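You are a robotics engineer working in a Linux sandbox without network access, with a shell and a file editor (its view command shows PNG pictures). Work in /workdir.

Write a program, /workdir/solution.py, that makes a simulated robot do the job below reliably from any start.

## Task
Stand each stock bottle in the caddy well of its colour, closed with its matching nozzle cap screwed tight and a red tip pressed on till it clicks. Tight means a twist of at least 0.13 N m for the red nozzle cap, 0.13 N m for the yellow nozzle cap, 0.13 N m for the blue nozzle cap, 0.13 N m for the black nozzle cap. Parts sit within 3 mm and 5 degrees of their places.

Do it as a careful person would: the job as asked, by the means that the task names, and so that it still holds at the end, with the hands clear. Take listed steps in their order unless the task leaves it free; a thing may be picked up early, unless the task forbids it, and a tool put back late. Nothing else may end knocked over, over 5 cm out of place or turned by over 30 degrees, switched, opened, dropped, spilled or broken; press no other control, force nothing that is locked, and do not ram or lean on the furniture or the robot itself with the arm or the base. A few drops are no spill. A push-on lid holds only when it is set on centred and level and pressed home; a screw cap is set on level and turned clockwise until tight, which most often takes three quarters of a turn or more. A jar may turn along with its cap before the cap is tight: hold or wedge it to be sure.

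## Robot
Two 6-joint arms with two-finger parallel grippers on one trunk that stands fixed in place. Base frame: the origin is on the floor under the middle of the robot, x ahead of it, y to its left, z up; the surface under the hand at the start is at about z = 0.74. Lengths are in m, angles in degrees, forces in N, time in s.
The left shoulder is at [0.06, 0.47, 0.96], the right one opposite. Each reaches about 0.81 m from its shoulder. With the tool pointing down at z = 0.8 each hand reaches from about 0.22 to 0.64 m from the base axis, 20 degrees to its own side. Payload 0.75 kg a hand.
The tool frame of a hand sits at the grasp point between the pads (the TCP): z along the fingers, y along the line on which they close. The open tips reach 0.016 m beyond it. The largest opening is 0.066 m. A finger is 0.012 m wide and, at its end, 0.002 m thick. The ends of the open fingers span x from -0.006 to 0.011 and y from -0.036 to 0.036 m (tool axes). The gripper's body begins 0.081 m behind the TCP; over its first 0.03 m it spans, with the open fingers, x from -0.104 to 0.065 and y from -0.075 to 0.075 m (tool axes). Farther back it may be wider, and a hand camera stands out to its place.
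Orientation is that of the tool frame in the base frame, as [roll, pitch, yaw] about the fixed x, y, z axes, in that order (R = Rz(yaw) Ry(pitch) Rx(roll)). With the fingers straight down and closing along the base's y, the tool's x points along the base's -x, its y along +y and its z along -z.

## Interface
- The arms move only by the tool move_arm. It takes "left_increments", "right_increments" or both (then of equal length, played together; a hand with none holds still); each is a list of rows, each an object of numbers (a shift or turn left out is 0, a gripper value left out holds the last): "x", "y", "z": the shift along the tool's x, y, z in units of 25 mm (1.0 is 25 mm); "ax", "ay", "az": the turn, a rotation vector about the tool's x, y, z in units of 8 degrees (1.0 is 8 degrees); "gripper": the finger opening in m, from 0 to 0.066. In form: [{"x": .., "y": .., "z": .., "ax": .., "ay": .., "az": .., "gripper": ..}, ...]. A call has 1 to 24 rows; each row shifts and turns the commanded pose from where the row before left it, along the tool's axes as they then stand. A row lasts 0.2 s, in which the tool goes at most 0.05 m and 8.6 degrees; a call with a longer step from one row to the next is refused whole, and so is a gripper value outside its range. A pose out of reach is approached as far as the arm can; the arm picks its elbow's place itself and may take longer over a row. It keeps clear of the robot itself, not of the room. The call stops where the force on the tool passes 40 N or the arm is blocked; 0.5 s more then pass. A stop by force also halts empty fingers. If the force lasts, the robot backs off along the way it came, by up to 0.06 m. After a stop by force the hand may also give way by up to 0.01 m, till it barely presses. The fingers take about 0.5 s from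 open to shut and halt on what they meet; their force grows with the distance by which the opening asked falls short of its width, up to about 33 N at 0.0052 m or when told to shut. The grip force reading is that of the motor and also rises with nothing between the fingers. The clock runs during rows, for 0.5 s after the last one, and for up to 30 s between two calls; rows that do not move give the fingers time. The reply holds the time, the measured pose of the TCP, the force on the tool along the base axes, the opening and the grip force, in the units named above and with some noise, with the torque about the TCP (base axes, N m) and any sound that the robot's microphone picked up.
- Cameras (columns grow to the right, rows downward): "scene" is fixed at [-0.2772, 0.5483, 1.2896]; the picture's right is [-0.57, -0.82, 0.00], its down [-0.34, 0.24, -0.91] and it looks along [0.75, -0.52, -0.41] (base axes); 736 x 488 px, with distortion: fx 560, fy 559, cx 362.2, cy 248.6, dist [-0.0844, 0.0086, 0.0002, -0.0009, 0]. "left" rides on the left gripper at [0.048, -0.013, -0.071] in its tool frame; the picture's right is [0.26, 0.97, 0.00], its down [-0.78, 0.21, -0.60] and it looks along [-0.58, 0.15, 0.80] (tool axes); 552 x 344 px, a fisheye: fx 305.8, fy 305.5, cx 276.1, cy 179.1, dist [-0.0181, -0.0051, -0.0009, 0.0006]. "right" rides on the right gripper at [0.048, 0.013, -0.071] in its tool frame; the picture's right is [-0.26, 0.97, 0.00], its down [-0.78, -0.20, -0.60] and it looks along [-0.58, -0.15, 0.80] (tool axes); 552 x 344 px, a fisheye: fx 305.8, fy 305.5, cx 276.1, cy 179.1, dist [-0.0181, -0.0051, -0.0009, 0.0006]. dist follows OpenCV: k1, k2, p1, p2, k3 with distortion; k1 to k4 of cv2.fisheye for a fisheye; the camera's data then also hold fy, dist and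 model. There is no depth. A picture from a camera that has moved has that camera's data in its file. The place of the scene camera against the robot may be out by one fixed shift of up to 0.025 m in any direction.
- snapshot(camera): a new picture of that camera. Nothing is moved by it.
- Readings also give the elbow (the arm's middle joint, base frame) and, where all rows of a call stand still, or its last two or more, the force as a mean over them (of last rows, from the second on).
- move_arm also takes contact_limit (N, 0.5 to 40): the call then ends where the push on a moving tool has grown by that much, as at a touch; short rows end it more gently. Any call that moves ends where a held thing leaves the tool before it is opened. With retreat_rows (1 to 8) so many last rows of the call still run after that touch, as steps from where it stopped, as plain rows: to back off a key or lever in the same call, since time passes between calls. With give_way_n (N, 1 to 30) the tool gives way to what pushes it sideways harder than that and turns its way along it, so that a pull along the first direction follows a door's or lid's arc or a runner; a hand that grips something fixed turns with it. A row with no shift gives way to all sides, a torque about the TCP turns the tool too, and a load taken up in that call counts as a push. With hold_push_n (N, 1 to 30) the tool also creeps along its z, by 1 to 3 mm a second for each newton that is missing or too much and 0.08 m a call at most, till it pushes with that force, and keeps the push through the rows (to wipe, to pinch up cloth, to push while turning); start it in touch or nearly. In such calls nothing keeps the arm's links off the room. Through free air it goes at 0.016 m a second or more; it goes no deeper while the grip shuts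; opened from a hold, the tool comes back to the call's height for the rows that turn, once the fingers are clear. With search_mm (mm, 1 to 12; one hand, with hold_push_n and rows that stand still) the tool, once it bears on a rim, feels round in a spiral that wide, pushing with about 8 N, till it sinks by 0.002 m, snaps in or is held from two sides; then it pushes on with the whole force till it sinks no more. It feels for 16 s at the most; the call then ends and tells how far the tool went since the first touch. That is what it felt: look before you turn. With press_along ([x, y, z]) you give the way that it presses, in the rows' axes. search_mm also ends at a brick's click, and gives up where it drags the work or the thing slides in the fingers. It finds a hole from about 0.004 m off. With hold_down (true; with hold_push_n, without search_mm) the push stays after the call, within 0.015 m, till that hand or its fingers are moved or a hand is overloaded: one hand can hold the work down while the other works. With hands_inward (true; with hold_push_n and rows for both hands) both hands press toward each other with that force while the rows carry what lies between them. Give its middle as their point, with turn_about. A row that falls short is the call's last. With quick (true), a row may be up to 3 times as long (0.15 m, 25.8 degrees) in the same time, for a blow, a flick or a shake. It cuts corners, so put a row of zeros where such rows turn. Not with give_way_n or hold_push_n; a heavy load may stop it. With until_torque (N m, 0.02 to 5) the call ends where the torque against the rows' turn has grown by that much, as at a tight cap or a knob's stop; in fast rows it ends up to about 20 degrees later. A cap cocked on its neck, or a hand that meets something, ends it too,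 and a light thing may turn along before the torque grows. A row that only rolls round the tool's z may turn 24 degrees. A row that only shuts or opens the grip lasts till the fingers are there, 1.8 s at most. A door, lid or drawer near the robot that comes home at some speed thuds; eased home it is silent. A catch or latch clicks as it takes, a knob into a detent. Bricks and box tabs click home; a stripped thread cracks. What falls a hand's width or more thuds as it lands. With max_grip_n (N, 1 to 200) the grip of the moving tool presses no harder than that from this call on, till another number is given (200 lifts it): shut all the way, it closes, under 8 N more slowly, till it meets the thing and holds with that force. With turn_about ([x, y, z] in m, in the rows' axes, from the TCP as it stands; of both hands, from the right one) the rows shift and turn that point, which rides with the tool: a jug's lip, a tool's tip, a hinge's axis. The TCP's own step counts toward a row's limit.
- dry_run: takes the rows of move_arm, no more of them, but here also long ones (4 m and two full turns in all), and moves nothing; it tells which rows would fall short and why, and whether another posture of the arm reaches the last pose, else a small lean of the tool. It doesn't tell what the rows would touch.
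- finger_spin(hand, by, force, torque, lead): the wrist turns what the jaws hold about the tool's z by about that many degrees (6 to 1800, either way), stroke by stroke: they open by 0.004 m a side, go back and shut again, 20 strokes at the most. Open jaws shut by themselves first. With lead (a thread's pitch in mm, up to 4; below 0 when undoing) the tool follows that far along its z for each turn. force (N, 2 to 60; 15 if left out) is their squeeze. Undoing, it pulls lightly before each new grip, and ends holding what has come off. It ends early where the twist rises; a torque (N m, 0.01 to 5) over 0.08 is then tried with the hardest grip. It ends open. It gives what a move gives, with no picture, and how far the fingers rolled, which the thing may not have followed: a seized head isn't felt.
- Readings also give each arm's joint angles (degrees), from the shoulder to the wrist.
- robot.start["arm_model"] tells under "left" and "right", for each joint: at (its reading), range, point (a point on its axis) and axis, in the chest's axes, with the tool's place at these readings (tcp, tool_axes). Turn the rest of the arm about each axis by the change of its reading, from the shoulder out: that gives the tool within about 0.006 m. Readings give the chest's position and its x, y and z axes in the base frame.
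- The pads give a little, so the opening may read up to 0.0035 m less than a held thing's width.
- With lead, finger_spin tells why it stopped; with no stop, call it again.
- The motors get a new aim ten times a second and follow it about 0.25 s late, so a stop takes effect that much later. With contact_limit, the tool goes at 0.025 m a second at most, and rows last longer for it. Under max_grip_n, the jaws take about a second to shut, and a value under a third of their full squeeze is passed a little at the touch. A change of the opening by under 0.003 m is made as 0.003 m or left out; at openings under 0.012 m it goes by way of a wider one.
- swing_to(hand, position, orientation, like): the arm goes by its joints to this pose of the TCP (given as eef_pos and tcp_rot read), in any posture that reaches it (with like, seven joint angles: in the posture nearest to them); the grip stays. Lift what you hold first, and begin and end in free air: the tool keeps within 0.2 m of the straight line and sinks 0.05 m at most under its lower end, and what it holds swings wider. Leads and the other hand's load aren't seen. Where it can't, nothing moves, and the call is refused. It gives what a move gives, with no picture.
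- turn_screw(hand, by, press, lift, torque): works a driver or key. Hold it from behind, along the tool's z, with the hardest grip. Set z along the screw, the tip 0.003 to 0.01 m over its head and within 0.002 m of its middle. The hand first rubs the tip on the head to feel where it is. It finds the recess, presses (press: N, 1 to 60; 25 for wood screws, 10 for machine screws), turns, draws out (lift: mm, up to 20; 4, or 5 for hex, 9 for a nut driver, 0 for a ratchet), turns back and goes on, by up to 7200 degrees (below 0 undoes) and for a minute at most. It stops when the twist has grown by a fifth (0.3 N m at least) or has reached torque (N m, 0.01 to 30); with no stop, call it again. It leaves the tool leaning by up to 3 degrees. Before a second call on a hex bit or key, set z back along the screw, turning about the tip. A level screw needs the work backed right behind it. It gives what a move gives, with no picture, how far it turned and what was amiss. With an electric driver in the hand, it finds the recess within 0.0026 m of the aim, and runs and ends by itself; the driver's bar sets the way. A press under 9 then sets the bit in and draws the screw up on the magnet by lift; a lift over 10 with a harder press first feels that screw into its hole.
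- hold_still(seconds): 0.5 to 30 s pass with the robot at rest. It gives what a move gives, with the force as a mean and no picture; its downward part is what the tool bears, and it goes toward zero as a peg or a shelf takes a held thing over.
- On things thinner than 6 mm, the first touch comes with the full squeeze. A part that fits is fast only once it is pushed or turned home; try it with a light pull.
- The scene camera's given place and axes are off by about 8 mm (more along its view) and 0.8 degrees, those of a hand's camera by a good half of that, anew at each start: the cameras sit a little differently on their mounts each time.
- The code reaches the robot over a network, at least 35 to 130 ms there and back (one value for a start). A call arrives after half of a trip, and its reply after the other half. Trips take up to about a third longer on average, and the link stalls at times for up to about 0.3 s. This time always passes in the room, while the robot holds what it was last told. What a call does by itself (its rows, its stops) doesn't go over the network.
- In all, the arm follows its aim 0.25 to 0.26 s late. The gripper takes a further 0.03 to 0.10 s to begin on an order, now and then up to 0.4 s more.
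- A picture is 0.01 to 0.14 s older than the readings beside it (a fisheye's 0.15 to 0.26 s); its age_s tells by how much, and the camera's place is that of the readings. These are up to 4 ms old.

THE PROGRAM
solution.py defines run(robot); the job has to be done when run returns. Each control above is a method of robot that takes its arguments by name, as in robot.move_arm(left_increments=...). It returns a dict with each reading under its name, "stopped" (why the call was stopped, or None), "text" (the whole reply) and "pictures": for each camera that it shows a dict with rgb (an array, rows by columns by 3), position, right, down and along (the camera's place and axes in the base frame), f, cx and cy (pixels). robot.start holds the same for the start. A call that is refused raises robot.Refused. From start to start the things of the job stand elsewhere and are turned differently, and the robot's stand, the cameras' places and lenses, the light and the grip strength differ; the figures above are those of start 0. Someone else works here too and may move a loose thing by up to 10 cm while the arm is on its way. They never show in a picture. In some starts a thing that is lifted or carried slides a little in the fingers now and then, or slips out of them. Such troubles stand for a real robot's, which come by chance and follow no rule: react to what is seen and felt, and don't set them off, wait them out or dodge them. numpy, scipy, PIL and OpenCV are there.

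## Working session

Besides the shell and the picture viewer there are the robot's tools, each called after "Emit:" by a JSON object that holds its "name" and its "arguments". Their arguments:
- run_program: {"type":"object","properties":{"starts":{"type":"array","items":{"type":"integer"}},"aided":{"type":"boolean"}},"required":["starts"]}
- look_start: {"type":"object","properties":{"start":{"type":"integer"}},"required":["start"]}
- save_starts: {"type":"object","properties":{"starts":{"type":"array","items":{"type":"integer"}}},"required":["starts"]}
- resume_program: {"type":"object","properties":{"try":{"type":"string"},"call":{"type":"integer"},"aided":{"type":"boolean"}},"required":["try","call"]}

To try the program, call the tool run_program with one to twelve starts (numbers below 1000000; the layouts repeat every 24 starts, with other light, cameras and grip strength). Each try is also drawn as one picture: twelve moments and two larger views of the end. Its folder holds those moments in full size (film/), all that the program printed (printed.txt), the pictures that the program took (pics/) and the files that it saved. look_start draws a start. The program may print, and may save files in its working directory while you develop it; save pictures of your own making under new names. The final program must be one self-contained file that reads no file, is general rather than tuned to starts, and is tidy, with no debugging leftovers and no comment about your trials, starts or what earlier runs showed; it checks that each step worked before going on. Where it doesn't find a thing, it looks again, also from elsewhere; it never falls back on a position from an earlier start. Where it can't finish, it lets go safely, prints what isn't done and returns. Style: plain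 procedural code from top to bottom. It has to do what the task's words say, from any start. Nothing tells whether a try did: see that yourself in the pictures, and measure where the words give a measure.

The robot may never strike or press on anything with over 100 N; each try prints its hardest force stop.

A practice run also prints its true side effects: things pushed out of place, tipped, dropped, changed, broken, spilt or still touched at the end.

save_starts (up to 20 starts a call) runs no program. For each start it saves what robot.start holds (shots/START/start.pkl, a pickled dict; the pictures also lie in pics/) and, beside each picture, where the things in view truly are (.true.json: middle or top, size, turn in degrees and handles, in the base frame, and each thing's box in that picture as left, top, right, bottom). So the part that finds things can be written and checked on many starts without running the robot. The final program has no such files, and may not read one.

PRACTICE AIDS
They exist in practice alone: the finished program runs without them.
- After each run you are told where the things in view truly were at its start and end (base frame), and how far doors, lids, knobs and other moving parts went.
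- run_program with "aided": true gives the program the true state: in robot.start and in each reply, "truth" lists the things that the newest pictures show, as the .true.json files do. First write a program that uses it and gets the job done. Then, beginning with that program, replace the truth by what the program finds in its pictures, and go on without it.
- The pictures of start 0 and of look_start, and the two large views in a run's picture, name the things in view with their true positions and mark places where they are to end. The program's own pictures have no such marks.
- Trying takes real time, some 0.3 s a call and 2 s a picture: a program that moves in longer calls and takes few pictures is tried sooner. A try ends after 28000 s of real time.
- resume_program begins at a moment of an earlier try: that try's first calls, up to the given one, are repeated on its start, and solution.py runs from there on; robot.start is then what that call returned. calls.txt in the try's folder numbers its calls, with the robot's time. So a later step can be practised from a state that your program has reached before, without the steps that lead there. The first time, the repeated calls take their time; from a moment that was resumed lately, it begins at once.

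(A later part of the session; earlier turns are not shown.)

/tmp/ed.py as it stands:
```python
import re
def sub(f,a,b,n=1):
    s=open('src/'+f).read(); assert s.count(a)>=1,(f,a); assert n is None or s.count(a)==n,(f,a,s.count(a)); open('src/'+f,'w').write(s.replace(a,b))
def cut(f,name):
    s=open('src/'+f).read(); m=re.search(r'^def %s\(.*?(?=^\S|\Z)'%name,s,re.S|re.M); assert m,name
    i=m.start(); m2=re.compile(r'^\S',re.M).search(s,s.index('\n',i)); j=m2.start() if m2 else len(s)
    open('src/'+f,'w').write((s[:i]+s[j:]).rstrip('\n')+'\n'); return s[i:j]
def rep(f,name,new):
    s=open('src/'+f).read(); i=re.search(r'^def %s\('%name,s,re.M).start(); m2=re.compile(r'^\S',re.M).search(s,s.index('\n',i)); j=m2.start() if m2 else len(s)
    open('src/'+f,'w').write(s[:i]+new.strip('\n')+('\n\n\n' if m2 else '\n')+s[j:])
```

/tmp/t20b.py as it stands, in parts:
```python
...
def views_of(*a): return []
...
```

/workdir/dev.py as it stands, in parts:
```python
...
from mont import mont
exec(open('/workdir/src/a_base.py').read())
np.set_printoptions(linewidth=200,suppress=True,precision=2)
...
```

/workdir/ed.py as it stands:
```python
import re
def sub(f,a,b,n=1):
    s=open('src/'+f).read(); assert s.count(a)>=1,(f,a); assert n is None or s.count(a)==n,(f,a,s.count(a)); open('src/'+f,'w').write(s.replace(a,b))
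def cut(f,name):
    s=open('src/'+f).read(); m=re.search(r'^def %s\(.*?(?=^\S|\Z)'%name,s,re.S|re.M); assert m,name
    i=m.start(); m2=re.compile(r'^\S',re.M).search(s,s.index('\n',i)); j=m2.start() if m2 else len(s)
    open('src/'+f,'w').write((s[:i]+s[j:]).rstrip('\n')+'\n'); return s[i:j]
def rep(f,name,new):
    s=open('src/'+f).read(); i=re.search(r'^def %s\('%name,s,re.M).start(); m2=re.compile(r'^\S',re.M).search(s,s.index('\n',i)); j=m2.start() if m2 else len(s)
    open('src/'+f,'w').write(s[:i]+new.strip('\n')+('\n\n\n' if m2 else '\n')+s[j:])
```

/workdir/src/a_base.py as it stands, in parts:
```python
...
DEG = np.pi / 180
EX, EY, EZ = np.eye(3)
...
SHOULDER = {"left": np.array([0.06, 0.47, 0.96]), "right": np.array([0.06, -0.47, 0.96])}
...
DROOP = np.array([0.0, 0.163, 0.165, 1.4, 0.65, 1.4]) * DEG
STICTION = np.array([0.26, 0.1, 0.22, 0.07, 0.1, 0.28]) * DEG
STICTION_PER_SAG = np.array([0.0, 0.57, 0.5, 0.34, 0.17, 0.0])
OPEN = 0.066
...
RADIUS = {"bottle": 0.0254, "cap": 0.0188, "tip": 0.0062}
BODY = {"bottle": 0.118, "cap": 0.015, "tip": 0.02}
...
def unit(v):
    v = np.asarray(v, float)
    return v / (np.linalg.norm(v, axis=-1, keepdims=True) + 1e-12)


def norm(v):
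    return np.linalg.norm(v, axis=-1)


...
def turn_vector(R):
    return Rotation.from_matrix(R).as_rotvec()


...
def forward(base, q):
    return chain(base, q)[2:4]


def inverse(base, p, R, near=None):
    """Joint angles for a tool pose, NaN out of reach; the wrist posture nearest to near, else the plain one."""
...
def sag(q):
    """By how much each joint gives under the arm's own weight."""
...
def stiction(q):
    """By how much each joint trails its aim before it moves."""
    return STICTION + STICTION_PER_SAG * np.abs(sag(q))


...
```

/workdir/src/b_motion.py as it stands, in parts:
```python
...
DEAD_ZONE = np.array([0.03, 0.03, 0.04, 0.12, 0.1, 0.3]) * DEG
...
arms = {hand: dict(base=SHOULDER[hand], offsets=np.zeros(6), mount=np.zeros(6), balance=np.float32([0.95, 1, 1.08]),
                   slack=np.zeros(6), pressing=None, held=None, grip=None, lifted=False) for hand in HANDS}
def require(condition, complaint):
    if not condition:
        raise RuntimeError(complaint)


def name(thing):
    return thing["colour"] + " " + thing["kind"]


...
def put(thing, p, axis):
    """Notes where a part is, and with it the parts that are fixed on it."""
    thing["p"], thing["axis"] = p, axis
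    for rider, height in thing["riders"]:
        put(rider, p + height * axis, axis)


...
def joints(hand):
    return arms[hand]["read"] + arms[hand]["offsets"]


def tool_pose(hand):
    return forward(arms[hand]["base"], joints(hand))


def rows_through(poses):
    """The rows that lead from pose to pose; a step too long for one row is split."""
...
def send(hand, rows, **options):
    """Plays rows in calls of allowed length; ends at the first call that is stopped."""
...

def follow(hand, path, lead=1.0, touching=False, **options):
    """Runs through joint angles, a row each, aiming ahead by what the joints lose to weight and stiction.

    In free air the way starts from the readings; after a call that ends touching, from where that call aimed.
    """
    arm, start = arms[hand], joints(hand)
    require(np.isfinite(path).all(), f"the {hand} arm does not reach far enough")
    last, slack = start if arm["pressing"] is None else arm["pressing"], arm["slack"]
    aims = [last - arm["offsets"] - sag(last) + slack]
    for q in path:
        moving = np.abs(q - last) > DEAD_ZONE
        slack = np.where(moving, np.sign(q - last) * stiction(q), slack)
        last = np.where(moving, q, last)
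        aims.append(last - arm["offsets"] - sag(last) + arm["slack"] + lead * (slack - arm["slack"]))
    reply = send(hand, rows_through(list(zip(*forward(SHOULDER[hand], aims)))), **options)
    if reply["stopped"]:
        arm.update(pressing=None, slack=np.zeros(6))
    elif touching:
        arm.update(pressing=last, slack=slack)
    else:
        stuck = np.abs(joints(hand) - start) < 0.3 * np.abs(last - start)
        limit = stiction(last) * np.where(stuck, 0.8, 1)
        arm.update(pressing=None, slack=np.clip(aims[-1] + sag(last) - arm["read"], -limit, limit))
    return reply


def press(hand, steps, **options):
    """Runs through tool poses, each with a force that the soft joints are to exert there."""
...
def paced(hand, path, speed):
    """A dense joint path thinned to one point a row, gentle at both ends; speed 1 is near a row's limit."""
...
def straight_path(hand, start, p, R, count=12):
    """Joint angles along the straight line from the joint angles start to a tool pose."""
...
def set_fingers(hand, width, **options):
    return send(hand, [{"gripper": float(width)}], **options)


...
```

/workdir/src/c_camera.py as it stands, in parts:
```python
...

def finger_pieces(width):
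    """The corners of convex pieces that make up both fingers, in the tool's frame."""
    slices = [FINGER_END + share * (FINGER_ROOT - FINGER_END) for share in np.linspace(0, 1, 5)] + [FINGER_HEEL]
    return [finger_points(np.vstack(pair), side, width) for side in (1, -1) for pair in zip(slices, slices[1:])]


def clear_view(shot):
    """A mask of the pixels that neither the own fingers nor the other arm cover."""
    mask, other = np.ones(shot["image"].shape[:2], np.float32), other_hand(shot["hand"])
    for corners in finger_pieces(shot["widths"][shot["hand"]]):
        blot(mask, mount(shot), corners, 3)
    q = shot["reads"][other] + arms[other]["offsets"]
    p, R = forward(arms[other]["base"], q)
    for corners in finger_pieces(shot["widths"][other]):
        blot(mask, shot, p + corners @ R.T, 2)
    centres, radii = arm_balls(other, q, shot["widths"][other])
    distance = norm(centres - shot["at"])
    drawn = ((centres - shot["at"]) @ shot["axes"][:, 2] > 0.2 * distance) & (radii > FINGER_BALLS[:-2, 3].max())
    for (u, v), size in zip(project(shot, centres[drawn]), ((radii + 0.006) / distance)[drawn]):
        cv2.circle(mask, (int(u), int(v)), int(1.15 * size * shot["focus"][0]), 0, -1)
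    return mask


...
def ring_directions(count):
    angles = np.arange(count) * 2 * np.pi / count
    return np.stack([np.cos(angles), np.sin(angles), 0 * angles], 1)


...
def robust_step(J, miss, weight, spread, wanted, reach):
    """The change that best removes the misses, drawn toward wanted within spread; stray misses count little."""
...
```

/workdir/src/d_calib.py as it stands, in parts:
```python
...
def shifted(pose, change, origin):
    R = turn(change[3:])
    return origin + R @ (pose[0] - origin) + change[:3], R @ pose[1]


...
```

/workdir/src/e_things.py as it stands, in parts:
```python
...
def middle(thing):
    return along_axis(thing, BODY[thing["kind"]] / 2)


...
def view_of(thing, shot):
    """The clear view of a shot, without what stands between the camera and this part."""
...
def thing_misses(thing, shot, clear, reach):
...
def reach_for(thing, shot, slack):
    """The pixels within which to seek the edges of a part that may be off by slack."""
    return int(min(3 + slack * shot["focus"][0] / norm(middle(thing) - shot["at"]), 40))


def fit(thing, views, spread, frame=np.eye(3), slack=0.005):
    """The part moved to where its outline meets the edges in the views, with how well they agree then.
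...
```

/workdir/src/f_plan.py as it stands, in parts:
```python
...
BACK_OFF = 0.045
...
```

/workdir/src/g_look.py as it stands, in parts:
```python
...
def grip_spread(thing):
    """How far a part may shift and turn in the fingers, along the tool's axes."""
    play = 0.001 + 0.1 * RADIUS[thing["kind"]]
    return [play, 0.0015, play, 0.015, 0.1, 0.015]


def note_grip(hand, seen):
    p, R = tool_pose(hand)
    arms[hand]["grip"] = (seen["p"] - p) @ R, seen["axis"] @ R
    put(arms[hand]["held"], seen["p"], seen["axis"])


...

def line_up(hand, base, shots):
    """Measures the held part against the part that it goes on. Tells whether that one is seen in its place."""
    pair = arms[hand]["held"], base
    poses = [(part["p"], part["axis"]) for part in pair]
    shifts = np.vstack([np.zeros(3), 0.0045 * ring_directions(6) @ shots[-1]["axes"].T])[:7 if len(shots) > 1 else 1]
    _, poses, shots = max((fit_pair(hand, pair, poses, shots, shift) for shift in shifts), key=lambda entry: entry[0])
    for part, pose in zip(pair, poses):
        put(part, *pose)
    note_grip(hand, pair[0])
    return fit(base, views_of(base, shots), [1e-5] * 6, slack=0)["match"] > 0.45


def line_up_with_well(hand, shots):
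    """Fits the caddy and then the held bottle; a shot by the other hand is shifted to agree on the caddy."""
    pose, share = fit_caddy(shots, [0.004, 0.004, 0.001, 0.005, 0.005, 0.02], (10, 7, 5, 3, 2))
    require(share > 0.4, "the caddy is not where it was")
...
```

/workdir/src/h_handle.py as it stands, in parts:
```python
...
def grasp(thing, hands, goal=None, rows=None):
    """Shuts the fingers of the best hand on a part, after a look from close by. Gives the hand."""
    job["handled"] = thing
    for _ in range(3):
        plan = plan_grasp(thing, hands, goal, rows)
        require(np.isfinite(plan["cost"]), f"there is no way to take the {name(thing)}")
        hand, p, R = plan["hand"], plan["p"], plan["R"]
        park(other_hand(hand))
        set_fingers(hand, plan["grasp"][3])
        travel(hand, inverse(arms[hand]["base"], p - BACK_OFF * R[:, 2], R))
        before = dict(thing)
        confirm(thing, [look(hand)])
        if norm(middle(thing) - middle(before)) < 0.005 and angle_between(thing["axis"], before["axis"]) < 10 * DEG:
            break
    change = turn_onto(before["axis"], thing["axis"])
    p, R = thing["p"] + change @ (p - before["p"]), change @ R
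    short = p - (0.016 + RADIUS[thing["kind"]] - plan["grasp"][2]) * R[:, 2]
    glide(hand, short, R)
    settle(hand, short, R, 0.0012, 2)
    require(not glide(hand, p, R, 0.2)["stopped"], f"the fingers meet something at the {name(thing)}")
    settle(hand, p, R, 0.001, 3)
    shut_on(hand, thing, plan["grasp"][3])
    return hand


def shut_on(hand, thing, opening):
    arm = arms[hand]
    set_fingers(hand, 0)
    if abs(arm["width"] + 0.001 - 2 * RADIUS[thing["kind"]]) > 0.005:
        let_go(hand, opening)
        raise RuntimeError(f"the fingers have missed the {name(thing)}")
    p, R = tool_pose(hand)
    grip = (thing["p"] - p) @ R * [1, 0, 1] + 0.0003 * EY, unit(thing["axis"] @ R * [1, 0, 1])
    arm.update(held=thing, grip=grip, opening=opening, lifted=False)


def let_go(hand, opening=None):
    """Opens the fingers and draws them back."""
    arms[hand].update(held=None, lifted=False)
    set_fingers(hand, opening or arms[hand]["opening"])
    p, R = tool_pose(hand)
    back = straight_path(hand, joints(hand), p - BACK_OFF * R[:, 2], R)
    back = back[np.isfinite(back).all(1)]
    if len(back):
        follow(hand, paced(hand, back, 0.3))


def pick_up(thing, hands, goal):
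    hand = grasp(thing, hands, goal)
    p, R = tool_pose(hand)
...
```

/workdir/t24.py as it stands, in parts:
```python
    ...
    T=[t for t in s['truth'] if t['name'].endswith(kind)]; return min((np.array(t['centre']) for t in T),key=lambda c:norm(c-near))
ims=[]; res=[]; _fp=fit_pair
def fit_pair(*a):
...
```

```bash
cd /workdir; rm -rf src_017; cp -r src src_017; cat > /tmp/e1.py <<'E'
from ed import *
sub('a_base.py','STICTION = np.array([0.26, 0.1, 0.22, 0.07, 0.1, 0.28]) * DEG\nSTICTION_PER_SAG = np.array([0.0, 0.57, 0.5, 0.34, 0.17, 0.0])',
 'STICTION = np.array([0.2, 0.09, 0.15, 0.05, 0.06, 0.22]) * DEG\nSTICTION_PER_SAG = np.array([0.0, 0.52, 0.33, 0.3, 0.15, 0.0])')
rep('b_motion.py','follow','''
def follow(hand, path, lead=1.0, touching=False, **options):
    """Runs through joint angles, a row each, aiming ahead by what the joints lose to weight and, by the share lead, to stiction.

    In free air the way starts from the readings; after a call that ends touching, from where that call aimed.
    """
    arm, start = arms[hand], joints(hand)
    require(np.isfinite(path).all(), f"the {hand} arm does not reach far enough")
    last, slack = start if arm["pressing"] is None else arm["pressing"], arm["slack"]
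    aims = [last - arm["offsets"] - sag(last) + slack]
    for q in path:
        moving = np.abs(q - last) > DEAD_ZONE
        slack = np.where(moving, arm["slack"] + lead * (np.sign(q - last) * stiction(q) - arm["slack"]), slack)
        last = np.where(moving, q, last)
        aims.append(last - arm["offsets"] - sag(last) + slack)
    reply = send(hand, rows_through(list(zip(*forward(SHOULDER[hand], aims)))), **options)
    if reply["stopped"]:
        arm.update(pressing=None, slack=np.zeros(6))
    elif touching:
        arm.update(pressing=last, slack=slack)
    else:
        moved, limit = joints(hand) - start, stiction(last)
        sliding = (moved * slack > 0) & (np.abs(moved) > np.maximum(0.1 * DEG, 0.3 * np.abs(last - start)))
        slack = np.where(sliding, np.sign(slack) * limit, np.clip(slack + last - joints(hand), -0.9 * limit, 0.9 * limit))
        arm.update(pressing=None, slack=slack)
    return reply
''')
rep('b_motion.py','settle','''
def settle(hand, p, R, within=0.0008):
    """Corrects the tool's pose until the readings agree with it, asking a little less with each try."""
    for allowed in within + 0.0002 * np.arange(8):
        at, axes = tool_pose(hand)
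        if norm(at - p) < allowed and norm(turn_vector(axes @ R.T)) < allowed * 15:
            return
        q = inverse(arms[hand]["base"], p, R, joints(hand))
        follow(hand, np.vstack([paced(hand, [q], 0.5), q]), lead=0.9)


def ease(hand):
    """Takes the push off what the hand presses on, without lifting it."""
    if arms[hand]["pressing"] is not None:
        follow(hand, [joints(hand)] * 2, lead=0, touching=True)
''')
sub('h_handle.py','settle(hand, short, R, 0.0012, 2)','settle(hand, short, R, 0.0014)')
sub('h_handle.py','settle(hand, p, R, 0.001, 3)','settle(hand, p, R, 0.0008 + 0.02 * RADIUS[thing["kind"]])')
rep('h_handle.py','shut_on','''
def shut_on(hand, thing, opening):
    arm, radius = arms[hand], RADIUS[thing["kind"]]
    set_fingers(hand, 0)
    if abs(arm["width"] + 0.0009 - 2 * radius) > 0.0012 + 0.07 * radius:
        let_go(hand, opening)
        raise RuntimeError(f"the fingers have missed the {name(thing)}")
    p, R = tool_pose(hand)
    grip = (thing["p"] - p) @ R * [1, 0, 1] + 0.0003 * EY, unit(thing["axis"] @ R * [1, 0, 1])
    arm.update(held=thing, grip=grip, opening=opening, lifted=False)
    put(thing, p + R @ grip[0], R @ grip[1])
''')
rep('h_handle.py','let_go','''
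def let_go(hand, opening=None):
    """Opens the fingers and draws them back."""
    arms[hand].update(held=None, lifted=False)
    ease(hand)
    p, R = tool_pose(hand)
    set_fingers(hand, opening or arms[hand]["opening"])
    clear = inverse(arms[hand]["base"], p + 0.002 * EZ, R, joints(hand))
    back = np.vstack([clear, straight_path(hand, clear, p + 0.002 * EZ - BACK_OFF * R[:, 2], R)]) if np.isfinite(clear).all() else clear[None]
    back = back[np.isfinite(back).all(1)]
    if len(back):
        follow(hand, paced(hand, back, 0.3))
''')
E
./py /tmp/e1.py; grep -n "settle(" src/*.py | grep -v old_; cat t16.py; cat off.py
```

```text
src/b_motion.py:160:def settle(hand, p, R, within=0.0008):
src/h_handle.py:26:    settle(hand, short, R, 0.0014)
src/h_handle.py:28:    settle(hand, p, R, 0.0008 + 0.02 * RADIUS[thing["kind"]])
src/h_handle.py:101:    settle(hand, p + way, R)
src/i_job.py:111:    settle("right", p, R)
from t8 import *
def load2(st,run=15):
    import os
    reset(); L,S=loadshots(run,st); f=f'/tmp/c{st}.pkl'
    if not os.path.exists(f):
        calibrate(S); pickle.dump((world,arms,None),open(f,'wb'))
    w,a,_=pickle.load(open(f,'rb')); world.update(w); arms.update(a)
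    return [prepare(s) for s in S]
for p in PARTS: p['riders']=[]
if __name__=='__main__':
  for st in map(int,sys.argv[1:]):
    S=load2(st) if st>60 else load(st); to=gauge(S); t0=time.process_time(); out=[]
    T=[t for s in S[::-1] for t in s['truth']]
    take_stock(S)
    for part in PARTS:
        t=([t for t in things if t['number']==part['number']]+[None])[0]
        if t is None: out.append('MISSING '+name(part)); continue
        t=dict(t,**{k:v for k,v in best_fit(t,S,.002).items() if k not in('p','axis')}); c=along_axis(t,length(t)/2)
        tt=min([x for x in T if x['name'].endswith(t['kind']) and x['name'].startswith(t['colour'])],key=lambda x:norm(to(x['centre'])-c))
        e=(c-to(tt['centre']))*1000
        (norm(e)>2.2 or abs(np.arccos(t['axis'][2])/DEG-tt['tilt'])>5 or t['agreement']<.6) and out.append('%s%s %s t%d/%d a%.2f c%.2f e%d'%(t['colour'][:3],t['kind'][0],np.round(e).astype(int),np.arccos(t['axis'][2])/DEG,tt['tilt'],t['agreement'],t['contrast'],t['evidence'])+(' !!' if norm(e)>5 else ''))
    pickle.dump(things,open(f'/tmp/th{st}.pkl','wb'))
    print(st,'%.0fs'%(time.process_time()-t0),' | '.join(out),flush=True)
  mont([draw(s,things) for s in S],4,'v/a.png',.9)
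import pickle,sys,rl,time,glob
from mont import mont
for f in sorted(glob.glob('/workdir/src/[a-i]_*.py')): exec(compile(open(f).read(),f,'exec'))
np.set_printoptions(linewidth=200,suppress=True,precision=2)
def reset():
    world.clear(); things.clear(); job.clear()
    for h in HANDS: arms[h].update(base=SHOULDER[h],offsets=np.zeros(6),mount=np.zeros(6),balance=np.float32([0.95,1,1.08]),held=None)
def loadshots(run,st):
    L=rl.load(run,st); out=[]
    for e in rl.shots(L):
        if e['hand']=='scene': continue
        take_in(e['read']); s=make_shot(e['hand'],e['pic']); s['n']=e['n']; s['truth']=e['truth']; out.append(s)
    return L,out
def bgr(s): return np.clip(s['image'],0,255).astype(np.uint8)[:,:,::-1].copy()
def dots(im,s,X,col=(0,255,0)):
    for u in project(s,np.reshape(X,(-1,3))):
        if np.abs(u).max()<2000: cv2.circle(im,tuple(np.round(u*16).astype(int).tolist()),14,col,-1,cv2.LINE_AA,4)
```

```bash
cd /workdir; cat > /tmp/e2.py <<'E'
from ed import *
rep('h_handle.py','let_go','''
def let_go(hand, opening=None):
    """Opens the fingers and draws them back."""
    arms[hand].update(held=None, lifted=False)
    ease(hand)
    p, R = tool_pose(hand)
    set_fingers(hand, opening or arms[hand]["opening"])
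    back = inverse(arms[hand]["base"], p + 0.002 * EZ - np.linspace(0, BACK_OFF, 10)[:, None] * R[:, 2], R, joints(hand))
    back = back[np.isfinite(back).all(1)]
    if len(back):
        follow(hand, paced(hand, back, 0.3))
''')
sub('c_camera.py','''def finger_pieces(width):
    """The corners of convex pieces that make up both fingers, in the tool's frame."""''','''def finger_pieces(width, sides=(1, -1)):
    """The corners of convex pieces that make up the fingers, in the tool's frame."""''')
sub('c_camera.py','for side in (1, -1) for pair in zip(slices','for side in sides for pair in zip(slices')
sub('c_camera.py','''    for corners in finger_pieces(shot["widths"][other]):
''','''    facing = unit(shot["at"] - p) @ R[:, 1] * (shot["widths"][other] < 0.02)
    for corners in finger_pieces(shot["widths"][other], [side for side in (1, -1) if side * facing > -0.4]):
''')
rep('g_look.py','fit_pair','''
def fit_pair(hand, pair, poses, shots, change):
    """Fits the held part and the part that it goes on at once; a shot by the other hand shifts as a whole.

    change is the first guess of how both have moved from poses and how that shot is shifted. Gives the evidence, the poses and the shots.
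    """
    spread = np.r_[grip_spread(pair[0]), 0.006, 0.006, 0.002, [0.004] * 3, [0.003] * 3]
    axes, total, fitted = np.eye(15), 0, poses
    axes[:6, :6] = np.kron(np.eye(2), tool_pose(hand)[1])
    for slack in (0.004, 0.003, 0.003, 0.002, 0.001, 0, 0, 0):
        total = total + change
        fitted = [shifted(pose, move, pose[0] + pose[1] * BODY[part["kind"]] / 2) for part, pose, move in zip(pair, fitted, (axes @ change)[:12].reshape(2, 6))]
        blocks, moved = [], [dict(shot, at=shot["at"] + total[12:] * (shot["hand"] != hand)) for shot in shots]
        for part, pose in zip(pair, fitted):
            put(part, *pose)
        for shot in moved:
            shot["clear"] = clear_view(shot)
            for k, part in enumerate(pair):
                reach = reach_for(part, shot, slack)
                own, miss, weight, _, contrast = thing_misses(part, shot, view_of(part, shot), reach)
                J = np.zeros((len(own), 15))
                J[:, 6 * k:6 * k + 6], J[:, 12:] = own, -own[:, :3] * (shot["hand"] != hand)
                blocks.append((J @ axes, miss, weight, contrast))
        J, miss, weight, contrast = map(np.concatenate, zip(*blocks))
        change = robust_step(J, miss, weight, spread, -total, reach)
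    met = np.clip(weight / 0.5, 0, 1) * np.exp(-0.5 * (miss / 1.3) ** 2)
    return np.sum((met + contrast - 0.6)[weight >= 0]) - np.sum((total / spread) ** 2), fitted, moved
''')
rep('g_look.py','line_up','''
def line_up(hand, base, shots):
    """Measures the held part against the part that it goes on. Tells whether that one is seen in its place."""
    pair = arms[hand]["held"], base
    poses, ray = [(part["p"], part["axis"]) for part in pair], unit((pair[0]["p"] - shots[0]["at"]) * [1, 1, 0])
    guesses = [np.r_[np.zeros(6), step * ray, np.zeros(6)] for step in (0, -0.005, 0.005, -0.01, 0.01)]
    guesses += [np.r_[np.zeros(6), step * np.cross(ray, EZ), np.zeros(6)] for step in (-0.007, 0.007)]
    if len(shots) > 1:
        guesses += [np.r_[np.zeros(12), shift] for shift in 0.0045 * ring_directions(6) @ shots[1]["axes"].T]
    _, poses, shots = max((fit_pair(hand, pair, poses, shots, guess) for guess in guesses), key=lambda entry: entry[0])
    for part, pose in zip(pair, poses):
        put(part, *pose)
    note_grip(hand, pair[0])
    return fit(base, views_of(base, shots), [1e-5] * 6, slack=0)["match"] > 0.45
''')
E
./py /tmp/e2.py; time ./py t24.py 17:97 17:108 17:101 17:116 | cut -c1-220
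```

```text
97 100 r cap True err [ 1.1 -0.9 -0.1] side [-1.7 -0.3 -0.8] base [-0.6  0.9  0.6] grip [ 0.3 -0.7  0.4] ang 72 1.8s [113, 113, 113, 11, 24, 113, 115, 113, 114, 111, 113, 114, 115] 
97 177 r tip True err [0.6 0.2 0.4] side [ 0.  -0.2 -1.3] base [ 0.7 -0.3  0.2] grip [ 0.  -0.4  0.6] ang 89 1.6s [205, 204, 195, 204, 195, 195, 195, 204, 204, 203, 204, 204, 204] 
97 324 r cap True err [ 1.  -0.3 -0.3] side [-1.4 -0.6  0.5] base [ 0.4 -0.5  2. ] grip [-0.6 -0.4 -1.1] ang 72 1.8s [140, 141, 141, 54, 141, 141, 141, 142, 141, 141, 139, 141, 143] 
97 402 l tip True err [ 11.4 -13.5   6.2] side [ 0.6  2.4 -0.3] base [-1.8  2.8  0.7] grip [-1.9  1.1  0.1] ang 89 1.6s [116, 121, 120, 119, 119, 119, 118, 118, 118, 117, 118, 118, 119] <<<<
97 508 l tip True err [ 2.9 -2.5  2.9] side [1.7 0.3 0.1] base [ 1.1 -0.4  0.8] grip [-1.5  0.2 -1.1] ang 93 1.6s [164, 166, 169, 169, 162, 166, 167, 164, 164, 164, 163, 165, 163] <<<<
97 629 l tip True err [0.9 0.4 0.4] side [-0.4 -0.3 -2.8] base [-0.3 -1.8 -2. ] grip [ 0.2 -0.5 -0.8] ang 99 1.5s [190, 190, 190, 190, 190, 190, 190, 190, 190, 190, 190, 190, 190] 
97 730 l tip True err [ 0.9 -2.7  2.6] side [ 1.2  0.9 -1.1] base [ 1.1  0.  -0.7] grip [-0.3 -0.6 -1.5] ang 93 1.5s [176, 182, 182, 183, 182, 182, 182, 166, 174, 183, 181, 183, 183] <<<<
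97 776 l tip True err [ 1.7 -1.6  1. ] side [ 1.6  0.8 -1.1] base [ 1.2 -1.4  0.2] grip [ 1.7  0.  -1.3] ang 94 1.5s [187, 187, 188, 187, 187, 188, 187, 187, 187, 186, 187, 186, 188] <<<<
108 100 r cap True err [ 0.1 -0.5  0. ] side [-1.7  1.   0.9] base [-1.8  0.7  1.9] grip [-0.8 -0.2 -1.2] ang 80 1.6s [119, 119, 119, 119, 64, 119, 86, 118, 119, 119, 118, 118, 119] 
108 177 r tip True err [ 0.5 -0.5  0.6] side [-1.1 -1.2 -0.5] base [-4.2  3.5  0.3] grip [-1.6 -0.3  0.1] ang 90 1.5s [190, 185, 192, 176, 176, 195, 77, 177, 177, 176, 186, 184, 177] 
108 319 r cap True err [ 0.  -1.2  0.3] side [-2.1  0.3  0.5] base [-4.2  0.2  1. ] grip [ 0.8 -0.8  0.1] ang 59 1.6s [170, 170, 170, 170, 72, 170, 109, 170, 170, 169, 171, 171, 169] 
108 396 r tip True err [ 0.7 -0.3  0.6] side [-0.9 -0.1  0.5] base [-1.7  0.6  0.7] grip [-1.1 -0.6 -0.9] ang 92 1.5s [156, 159, 162, 105, 84, 151, 158, 159, 156, 163, 163, 159, 151] 
108 539 r cap True err [ 0.3 -1.1 -0.1] side [-2.   0.1  1. ] base [-1.8  1.1  1.4] grip [ 0.8 -0.5 -0. ] ang 59 1.7s [150, 150, 150, 150, 76, 150, 112, 150, 150, 150, 150, 150, 150] 
108 616 r tip True err [8.5 9.5 7.4] side [-0.4 -1.2 -1.3] base [-1.8  1.3  0. ] grip [ 0.1 -0.7 -0.5] ang 86 1.6s [143, 149, 136, 122, 136, 137, 134, 138, 136, 144, 144, 143, 144] <<<<
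108 720 r tip True err [0.4 0.8 1. ] side [-1.5 -1.5 -0.7] base [-1.7 -2.3  0.2] grip [-1.2 -0.1  0.2] ang 89 1.6s [196, 196, 195, 196, 196, 195, 196, 196, 196, 195, 195, 196, 196] 
108 862 r cap True err [-0.8 -2.1 -1.2] side [-1.4  0.4  0.6] base [-1.1  1.2  2. ] grip [ 1.  -0.8  0.2] ang 68 1.9s [156, 155, 155, 148, 83, 153, 110, 153, 152, 155, 153, 155, 156] <<<<
108 939 l tip True err [-0.4 -3.7  0.4] side [ 0.5 -2.2  0.4] base [-2.9  1.2  0.5] grip [-0.8  1.3 -1.1] ang 84 1.8s [213, 213, 212, 212, 213, 213, 212, 212, 213, 213, 212, 212, 212] <<<<
101 101 r cap True err [0.3 0.7 0.6] side [-1.1 -0.   2.1] base [ 0.5 -3.2  1.8] grip [-1.  -0.6 -2. ] ang 81 1.9s [129, 128, 130, 130, 53, 130, 129, 130, 130, 129, 130, 130, 130] 
101 179 l tip True err [ 0.8 -0.3  0.8] side [-0.5  1.3  1.2] base [-1.5  0.6  0.4] grip [ 2.1 -1.3 -0.6] ang 97 1.8s [189, 189, 189, 189, 189, 189, 189, 189, 189, 189, 189, 189, 189] 
101 316 r cap True err [ 0.9 -0.2 -0.2] side [-1.1 -0.3  1.7] base [ 1.1 -2.5  1.6] grip [-0.8 -0.4 -2. ] ang 80 2.1s [136, 136, 137, 137, 58, 138, 137, 137, 136, 137, 136, 138, 137] 
101 458 r tip True err [0.2 0.2 0.3] side [-0.1 -2.1  0.1] base [-0.1 -2.1  0.2] grip [-2.1 -0.4 -0. ] ang 92 1.9s [224, 223, 224, 224, 224, 223, 224, 224, 225, 225, 225, 222, 220] 
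101 601 r cap True err [-0.3  0.4 -0.4] side [-1.  -0.4  0.1] base [-1.2 -0.7 -0. ] grip [-0.6 -0.6  0.8] ang 80 2.3s [168, 167, 168, 166, 76, 166, 167, 166, 166, 167, 166, 168, 169] 
101 737 l tip True err [ 0.9 -0.5  0.8] side [-0.3  2.5 -0.1] base [-0.9  0.8 -0.3] grip [-1.2  0.6 -1. ] ang 93 2.0s [164, 163, 163, 83, 78, 163, 163, 163, 163, 164, 163, 163, 164] 
101 885 r cap True err [ 0.2 -0.  -0.8] side [-0.7 -1.5 -0. ] base [-0.  -1.   0.8] grip [ 1.2 -0.5  0.5] ang 80 2.3s [128, 128, 130, 129, 70, 129, 129, 128, 127, 129, 127, 129, 128] 
101 968 r tip True err [0.4 0.5 0.6] side [-0.2 -1.7  0. ] base [ 0.2 -2.   0.1] grip [-1.8  0.1 -0.7] ang 91 2.2s [198, 199, 199, 200, 199, 199, 198, 198, 199, 198, 198, 198, 199] 
116 105 r cap True err [-1.1 -0.4 -0. ] side [-1.6 -0.3 -0.8] base [-3.4  1.   0.1] grip [ 0.7 -0.6 -0.1] ang 77 2.5s [138, 137, 137, 137, 44, 137, 89, 136, 137, 136, 136, 136, 137] 
116 187 r tip True err [0.5 1.6 1.3] side [1.7 0.5 0.8] base [-1.5  0.1 -0.1] grip [-1.4 -0.4 -2.1] ang 99 2.2s [149, 147, 147, 148, 148, 146, 147, 148, 148, 148, 149, 148, 149] 
116 330 r cap True err [-0.  -0.5 -0.3] side [-1.9 -0.3  0.2] base [-4.4 -2.   1. ] grip [ 0.7 -0.7  0.3] ang 76 2.1s [162, 162, 162, 162, 50, 162, 96, 162, 161, 162, 162, 162, 162] 
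116 405 l tip True err [ 0.5 -0.2  0.9] side [ 1.6  1.7 -0.6] base [-1.3  2.8  0.1] grip [-2.   0.9 -0.9] ang 94 2.0s [199, 197, 198, 199, 201, 199, 200, 198, 198, 199, 197, 199, 199] 
116 553 r cap True err [-0.7 -0.2 -0.3] side [-1.1 -0.7  0.3] base [-2.1 -3.3  1.3] grip [-1.  -0.6 -1.4] ang 76 2.2s [185, 185, 186, 185, 46, 186, 185, 185, 186, 184, 186, 186, 186] 
116 632 r tip True err [-0.1  1.1  2. ] side [-1.2 -0.9 -1.1] base [-1.8  0.2 -0.7] grip [-1.2  1.1 -0.8] ang 95 2.0s [209, 209, 209, 209, 210, 209, 210, 208, 209, 209, 209, 209, 210] 
116 777 r cap True err [ 0.9  0.9 -0.2] side [-1.5  0.2  1.9] base [-3.5 -0.7  2.3] grip [-0.7 -0.4 -2. ] ang 77 2.4s [148, 148, 148, 148, 48, 149, 102, 149, 148, 149, 148, 148, 148] 
116 935 r tip True err [ 0.8 -0.3 -0. ] side [-0.7 -1.  -0.9] base [-1.8 -0.4 -0.2] grip [-0.8 -0.2 -1.3] ang 93 2.0s [217, 207, 207, 205, 205, 206, 200, 206, 206, 206, 193, 207, 205] 
real	1m6.024s
user	1m5.341s
sys	0m0.284s
```

```bash
cd /workdir; ./py t24.py 17:97:402,508,730 17:108:616,939,862 | cut -c1-120; grep -n "shut" runs/017_start108/trace.txt | cut -c1-150 | sed -n 8,20p
```

```text
97 402 l tip True err [ 11.4 -13.5   6.2] side [ 0.6  2.4 -0.3] base [-1.8  2.8  0.7] grip [-1.9  1.1  0.1] ang 89 2.0s 
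97 508 l tip True err [ 2.9 -2.5  2.9] side [1.7 0.3 0.1] base [ 1.1 -0.4  0.8] grip [-1.5  0.2 -1.1] ang 93 2.0s [164, 
97 730 l tip True err [ 0.9 -2.7  2.6] side [ 1.2  0.9 -1.1] base [ 1.1  0.  -0.7] grip [-0.3 -0.6 -1.5] ang 93 1.9s [17
108 616 r tip True err [8.5 9.5 7.4] side [-0.4 -1.2 -1.3] base [-1.8  1.3  0. ] grip [ 0.1 -0.7 -0.5] ang 86 1.9s [143,
108 862 r cap True err [-0.8 -2.1 -1.2] side [-1.4  0.4  0.6] base [-1.1  1.2  2. ] grip [ 1.  -0.8  0.2] ang 68 2.2s [1
108 939 l tip True err [-0.4 -3.7  0.4] side [ 0.5 -2.2  0.4] base [-2.9  1.2  0.5] grip [-0.8  1.3 -1.1] ang 84 2.1s [2
114:336 637 ...  shut left [ 90. -85.   4.  65.] cost 0.5 e [ 0.5 -1.1 -1.1] F[-2.4  3.9  2.5] o49.0   31.9
133:386 724 ...  shut right [ 11. -75.  12.  22.] cost 2.7 e [0.9 0.  0.4] F[-0.4 -0.7  0.3] o11.6   32.1
148:413 772 ...  shut right [130. -20.   6.  65.] cost 0.3 e [ 0.8 -0.7 -1. ] F[0.9 1.2 0.6] o49.6   32.1
174:500 940 ....  shut left [ 70. -70.   6.  65.] cost 1.0 e [-3.8  2.1 -0.7] F[-0.9  0.7  0.9] o49.3   31.4
185:529 988 ....  shut right [ 8.  0. 10. 54.] cost 1.6 e [ 1.5 -0.2  1. ] F[ 5.7  1.8 -0.2] o37.4   31.8
198:560 1044 ...  shut left [ 90. -85.   4.  65.] cost 0.4 e [ 2.6 -0.2 -1.3] F[ 1.9 -2.4 -0.9] o49.3   32.0
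217:606 1127 ...  shut right [  11. -100.   13.   22.] cost 6.8 e [ 0.   1.2 -0. ] F[-2.7 -2.8  2.1] o8.5   32.2
254:710 1326 ...  shut right [ 11. -85.  12.  22.] cost 3.5 e [-1.3 -0.5 -1.3] F[0.7 0.8 0.8] o11.6   32.5
270:743 1382 ...  shut left [130. -40.   6.  65.] cost 0.3 e [ 0.9 -1.2  2.5] F[-2.6  2.5  2.5] o49.6   31.8
300:831 1551 ....  shut left [ 70. -85.   6.  65.] cost 4.1 e [ 2.5 -0.8  0.5] F[-7.5  4.5  1.7] o49.6   31.6
310:853 1591 ....  shut right [ 8.  0. 10. 54.] cost 1.4 e [ 0.3 -1.1 -0.5] F[1.5 0.3 6.6] o37.7   31.7
322:882 1642 ...  shut left [ 90. -85.   4.  65.] cost 0.4 e [ 1.4 -1.5 -0.3] F[ 2.7 -2.9 -0.3] o48.6   32.0
343:929 1729 ...  shut left [ 11. -50.  13.  22.] cost 5.6 e [-4.7 -4.8  1.8] F[ 0.8 -1.2  1.7] o10.9   32.6
```

View /workdir/v/a.png

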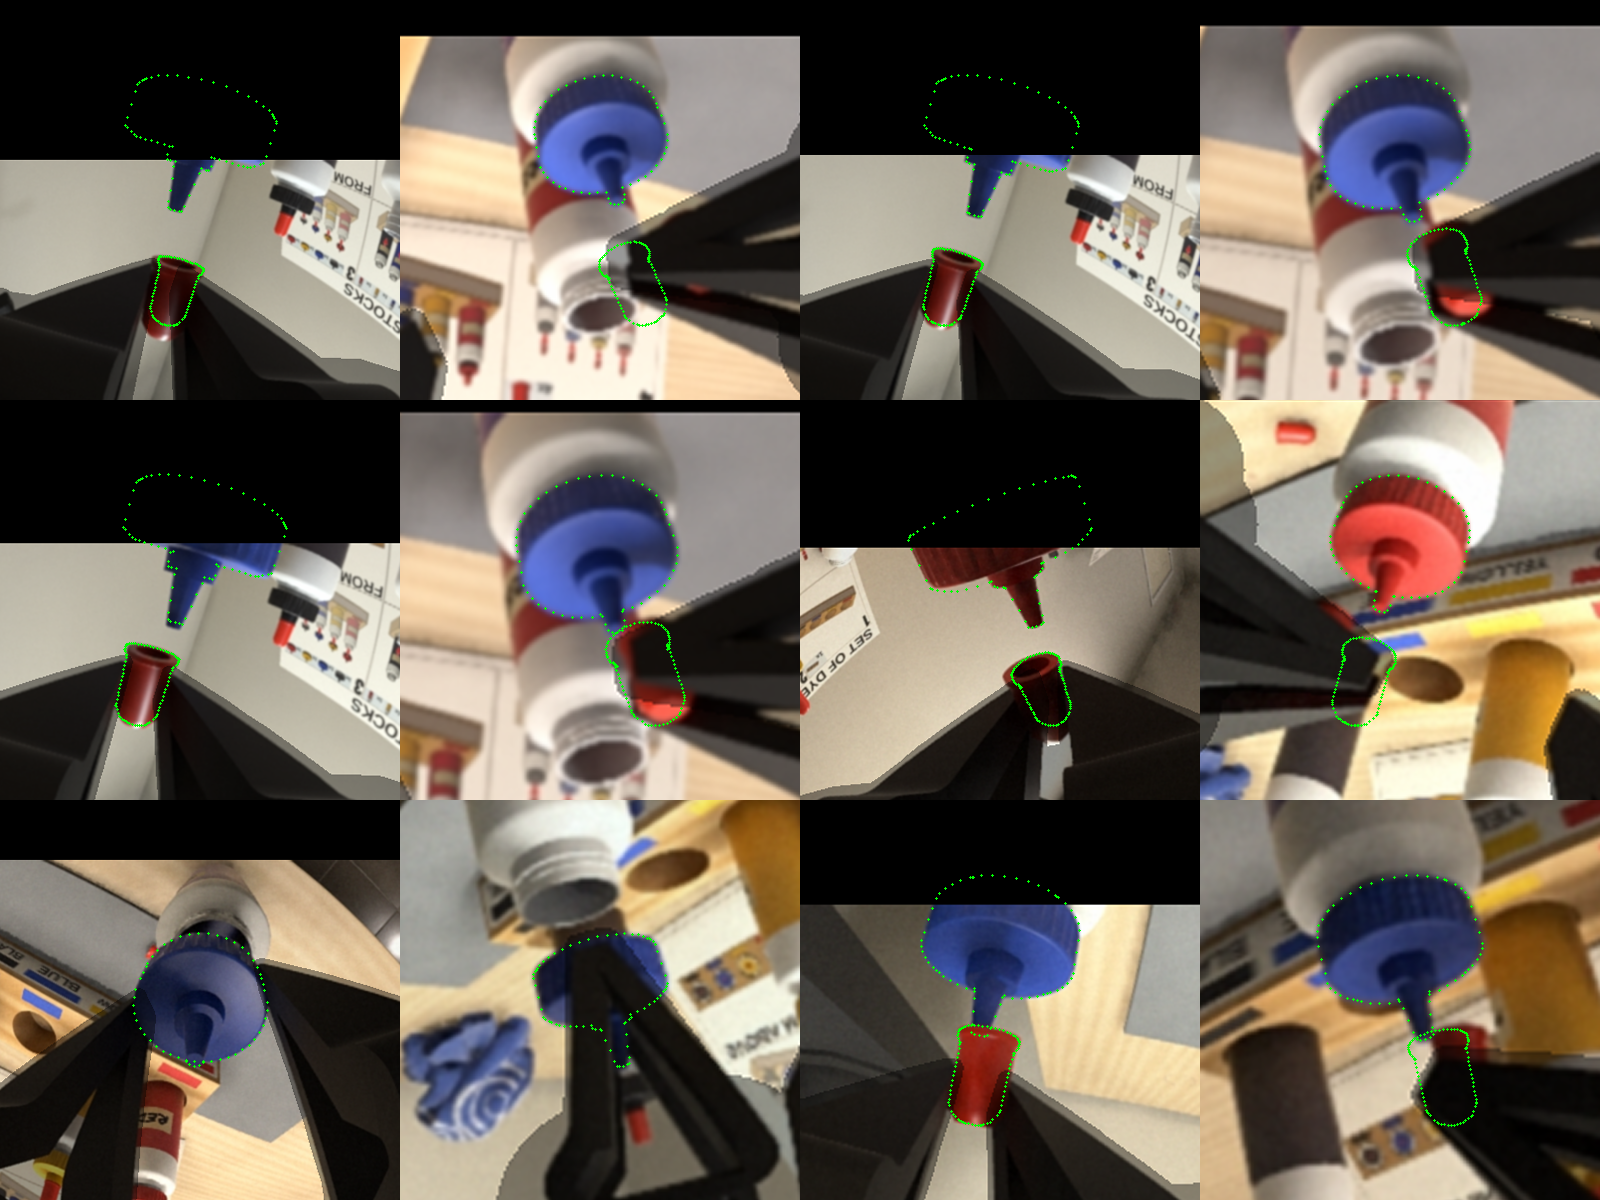

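```bash
cd /workdir; cat > /tmp/e3.py <<'E'
from ed import *
sub('g_look.py','change = robust_step(J, miss, weight, spread, -total, reach)\n    met = np.clip(weight / 0.5, 0, 1) * np.exp(-0.5 * (miss','change = robust_step(J, miss, weight, np.hypot(spread, 0.7 * total), -total, reach)\n    met = np.clip(weight / 0.5, 0, 1) * np.exp(-0.5 * (miss')
sub('g_look.py','- np.sum((total / spread) ** 2), fitted','- 2 * np.sum(np.log1p(0.5 * (total / spread) ** 2)), fitted')
rep('g_look.py','line_up','''
def line_up(hand, base, shots):
    """Measures the held part against the part that it goes on. Tells whether that one is seen in its place."""
    pair = arms[hand]["held"], base
    poses, ray = [(part["p"], part["axis"]) for part in pair], unit(middle(pair[0]) - shots[0]["at"])
    guesses = [np.r_[step * ray @ tool_pose(hand)[1], np.zeros(12)] for step in (0, 0.004, -0.004, -0.008, -0.012, -0.016)]
    guesses += [np.r_[np.zeros(6), shift, np.zeros(6)] for shift in 0.008 * ring_directions(6)]
    if len(shots) > 1:
        guesses += [np.r_[np.zeros(12), shift] for shift in 0.0045 * ring_directions(6) @ shots[1]["axes"].T]
    _, poses, shots = max((fit_pair(hand, pair, poses, shots, guess) for guess in guesses), key=lambda entry: entry[0])
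    for part, pose in zip(pair, poses):
        put(part, *pose)
    note_grip(hand, pair[0])
    return fit(base, views_of(base, shots), [1e-5] * 6, slack=0)["match"] > 0.45
''')
E
./py /tmp/e3.py; (./py t24.py 17:97 17:108 16:96 16:98 > /tmp/o1 &  ./py t24.py  17:101 17:116 16:111 > /tmp/o2; wait); cat /tmp/o1 /tmp/o2 | awk '{print}' | sed 's/side.*grip/grip/; s/ang.*s \[/[/' | cut -c1-170
```

```text
97 100 r cap True err [ 1.1 -1.  -0.1] grip [ 0.3 -0.7  0.4] [113, 115, 114, 114, 114, 115, 114, 113, 113, 113, 81, 112, 115, 113, 113, 114, 115, 114] 
97 177 r tip True err [0.6 0.2 0.4] grip [ 0.  -0.3  0.7] [205, 203, 204, 204, 204, 203, 195, 195, 195, 195, 203, 195, 205, 204, 203, 204, 204, 204] 
97 324 r cap True err [ 1.  -0.3 -0.4] grip [-0.5 -0.3 -1.2] [140, 140, 140, 139, 141, 140, 139, 140, 141, 140, 53, 141, 139, 139, 140, 141, 139, 139] 
97 402 l tip True err [ 4.8 -6.3  3.9] grip [ 0.9 -0.8 -7. ] [116, 117, 121, 145, 146, 146, 119, 122, 116, 121, 116, 116, 117, 119, 118, 117, 116, 116] <<<<
97 508 l tip True err [ 2.9 -2.5  2.9] grip [-1.4  0.2 -1.2] [164, 164, 170, 164, 166, 164, 167, 167, 170, 166, 166, 164, 161, 167, 163, 163, 160, 166] <<<<
97 629 l tip True err [0.9 0.4 0.4] grip [ 0.2 -0.5 -0.8] [190, 190, 191, 190, 190, 191, 190, 191, 190, 190, 190, 190, 190, 190, 190, 190, 191, 190] 
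97 730 l tip True err [ 0.9 -2.2  2.4] grip [ 0.  -0.6 -3. ] [178, 182, 185, 182, 182, 184, 184, 183, 186, 180, 183, 184, 159, 178, 183, 182, 182, 166] <<<<
97 776 l tip True err [ 1.7 -1.6  0.9] grip [ 1.8 -0.  -1.5] [188, 189, 188, 186, 188, 188, 188, 187, 187, 187, 187, 189, 187, 187, 187, 189, 187, 163] <<<<
108 100 r cap True err [ 0.1 -0.5 -0.2] grip [-0.8 -0.2 -1.2] [119, 120, 120, 119, 119, 119, 58, 116, 119, 119, 119, 85, 119, 119, 120, 119, 119, 119] 
108 177 r tip True err [ 0.5 -0.6  0.6] grip [-1.6 -0.3  0.2] [185, 184, 184, 177, 177, 177, 109, 195, 196, 196, 177, 70, 178, 178, 177, 177, 185, 177] 
108 319 r cap True err [ 0.1 -1.2  0.3] grip [ 0.8 -0.8  0.1] [170, 170, 170, 170, 170, 170, 109, 66, 170, 170, 170, 109, 170, 170, 171, 170, 170, 170] 
108 396 r tip True err [-1.8  1.5  2.4] grip [-2.  -1.1 -0.4] [160, 157, 151, 157, 158, 159, 165, 156, 158, 155, 105, 158, 157, 158, 160, 159, 159, 155] <<<<
108 539 r cap True err [ 0.3 -1.1 -0.1] grip [ 0.8 -0.5 -0. ] [150, 150, 150, 150, 150, 150, 111, 150, 150, 150, 150, 112, 150, 150, 150, 150, 150, 150] 
108 616 r tip True err [5.6 4.1 3.7] grip [ 2.9 -0.9 -6.6] [142, 143, 163, 164, 166, 172, 135, 134, 138, 156, 154, 132, 147, 136, 144, 143, 141, 134] <<<<
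108 720 r tip True err [0.4 0.8 1. ] grip [-1.3 -0.2  0.4] [196, 196, 196, 196, 196, 196, 196, 196, 193, 195, 196, 196, 196, 196, 196, 195, 196, 196] 
108 862 r cap True err [-0.7 -2.1 -1.2] grip [ 0.9 -0.9  0.2] [153, 156, 153, 154, 157, 156, 153, 155, 153, 157, 153, 105, 156, 153, 152, 152, 154, 152] <<<<
108 939 l tip True err [ 0.5 -1.2  1.3] grip [ 0.6  1.2 -3.7] [213, 213, 227, 226, 226, 227, 213, 213, 213, 213, 213, 227, 213, 213, 213, 226, 216, 213] 
101 101 r cap True err [0.3 0.7 0.6] grip [-1.  -0.6 -2.1] [129, 129, 129, 129, 129, 130, 129, 55, 87, 130, 129, 129, 129, 129, 129, 129, 130, 129] 
101 179 l tip True err [ 0.8 -0.3  0.8] grip [ 2.2 -1.3 -0.7] [190, 190, 190, 190, 190, 190, 190, 190, 190, 190, 190, 190, 190, 190, 190, 190, 190, 190] 
101 316 r cap True err [ 0.9 -0.2 -0.3] grip [-0.8 -0.4 -2.1] [141, 141, 141, 140, 140, 138, 141, 60, 66, 140, 138, 140, 141, 141, 140, 141, 141, 141] 
101 458 r tip True err [0.2 0.2 0.3] grip [-2.1 -0.5  0.1] [225, 224, 225, 224, 226, 225, 224, 225, 225, 226, 224, 225, 225, 226, 225, 226, 224, 225] 
101 601 r cap True err [-0.3  0.4 -0.4] grip [-0.6 -0.6  0.8] [167, 166, 167, 168, 168, 151, 83, 87, 166, 166, 167, 167, 167, 167, 167, 168, 166, 167] 
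101 737 l tip True err [ 0.9 -0.5  0.8] grip [-1.2  0.5 -1.2] [162, 161, 161, 162, 162, 160, 44, 162, 86, 102, 162, 162, 162, 161, 162, 161, 162, 162] 
101 885 r cap True err [ 0.2 -0.  -0.8] grip [ 1.2 -0.5  0.5] [128, 128, 127, 127, 129, 60, 129, 71, 129, 128, 129, 127, 127, 127, 130, 129, 128, 128] 
101 968 r tip True err [0.3 0.5 0.6] grip [-1.7  0.2 -1. ] [199, 198, 197, 196, 200, 193, 200, 198, 200, 200, 199, 198, 199, 198, 200, 199, 197, 197] 
116 105 r cap True err [-1.1 -0.4 -0. ] grip [ 0.7 -0.6 -0.1] [136, 136, 136, 136, 136, 104, 42, 64, 138, 137, 137, 80, 137, 136, 137, 137, 136, 136] 
116 187 r tip True err [0.5 1.6 1.3] grip [-1.3 -0.4 -2.1] [148, 149, 148, 149, 149, 148, 73, 148, 148, 148, 148, 147, 148, 148, 149, 147, 149, 147] 
116 330 r cap True err [-0.  -0.5 -0.3] grip [ 0.7 -0.7  0.3] [162, 162, 162, 162, 162, 162, 73, 56, 162, 162, 162, 77, 162, 163, 162, 163, 162, 162] 
116 405 l tip True err [ 0.5 -0.2  0.9] grip [-2.   0.9 -0.9] [198, 199, 197, 200, 202, 199, 198, 197, 201, 200, 198, 201, 198, 201, 199, 201, 199, 199] 
116 553 r cap True err [-0.4  0.2 -0.2] grip [-0.8 -0.6 -1.6] [185, 186, 190, 191, 174, 124, 190, 47, 191, 186, 186, 185, 186, 185, 185, 186, 186, 185] 
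116 632 r tip True err [-0.1  1.1  1.9] grip [-1.2  1.1 -0.8] [209, 209, 209, 208, 209, 209, 209, 209, 208, 210, 208, 210, 208, 209, 207, 209, 210, 209] 
116 777 r cap True err [ 0.9  0.8 -0.6] grip [-0.7 -0.4 -2. ] [148, 148, 147, 147, 148, 147, 72, 51, 149, 147, 148, 93, 148, 148, 149, 148, 147, 148] 
116 935 r tip True err [ 0.8 -0.3 -0.1] grip [-0.7 -0.2 -1.4] [219, 219, 205, 190, 205, 207, 198, 205, 207, 205, 205, 200, 207, 206, 205, 205, 206, 206] 
```

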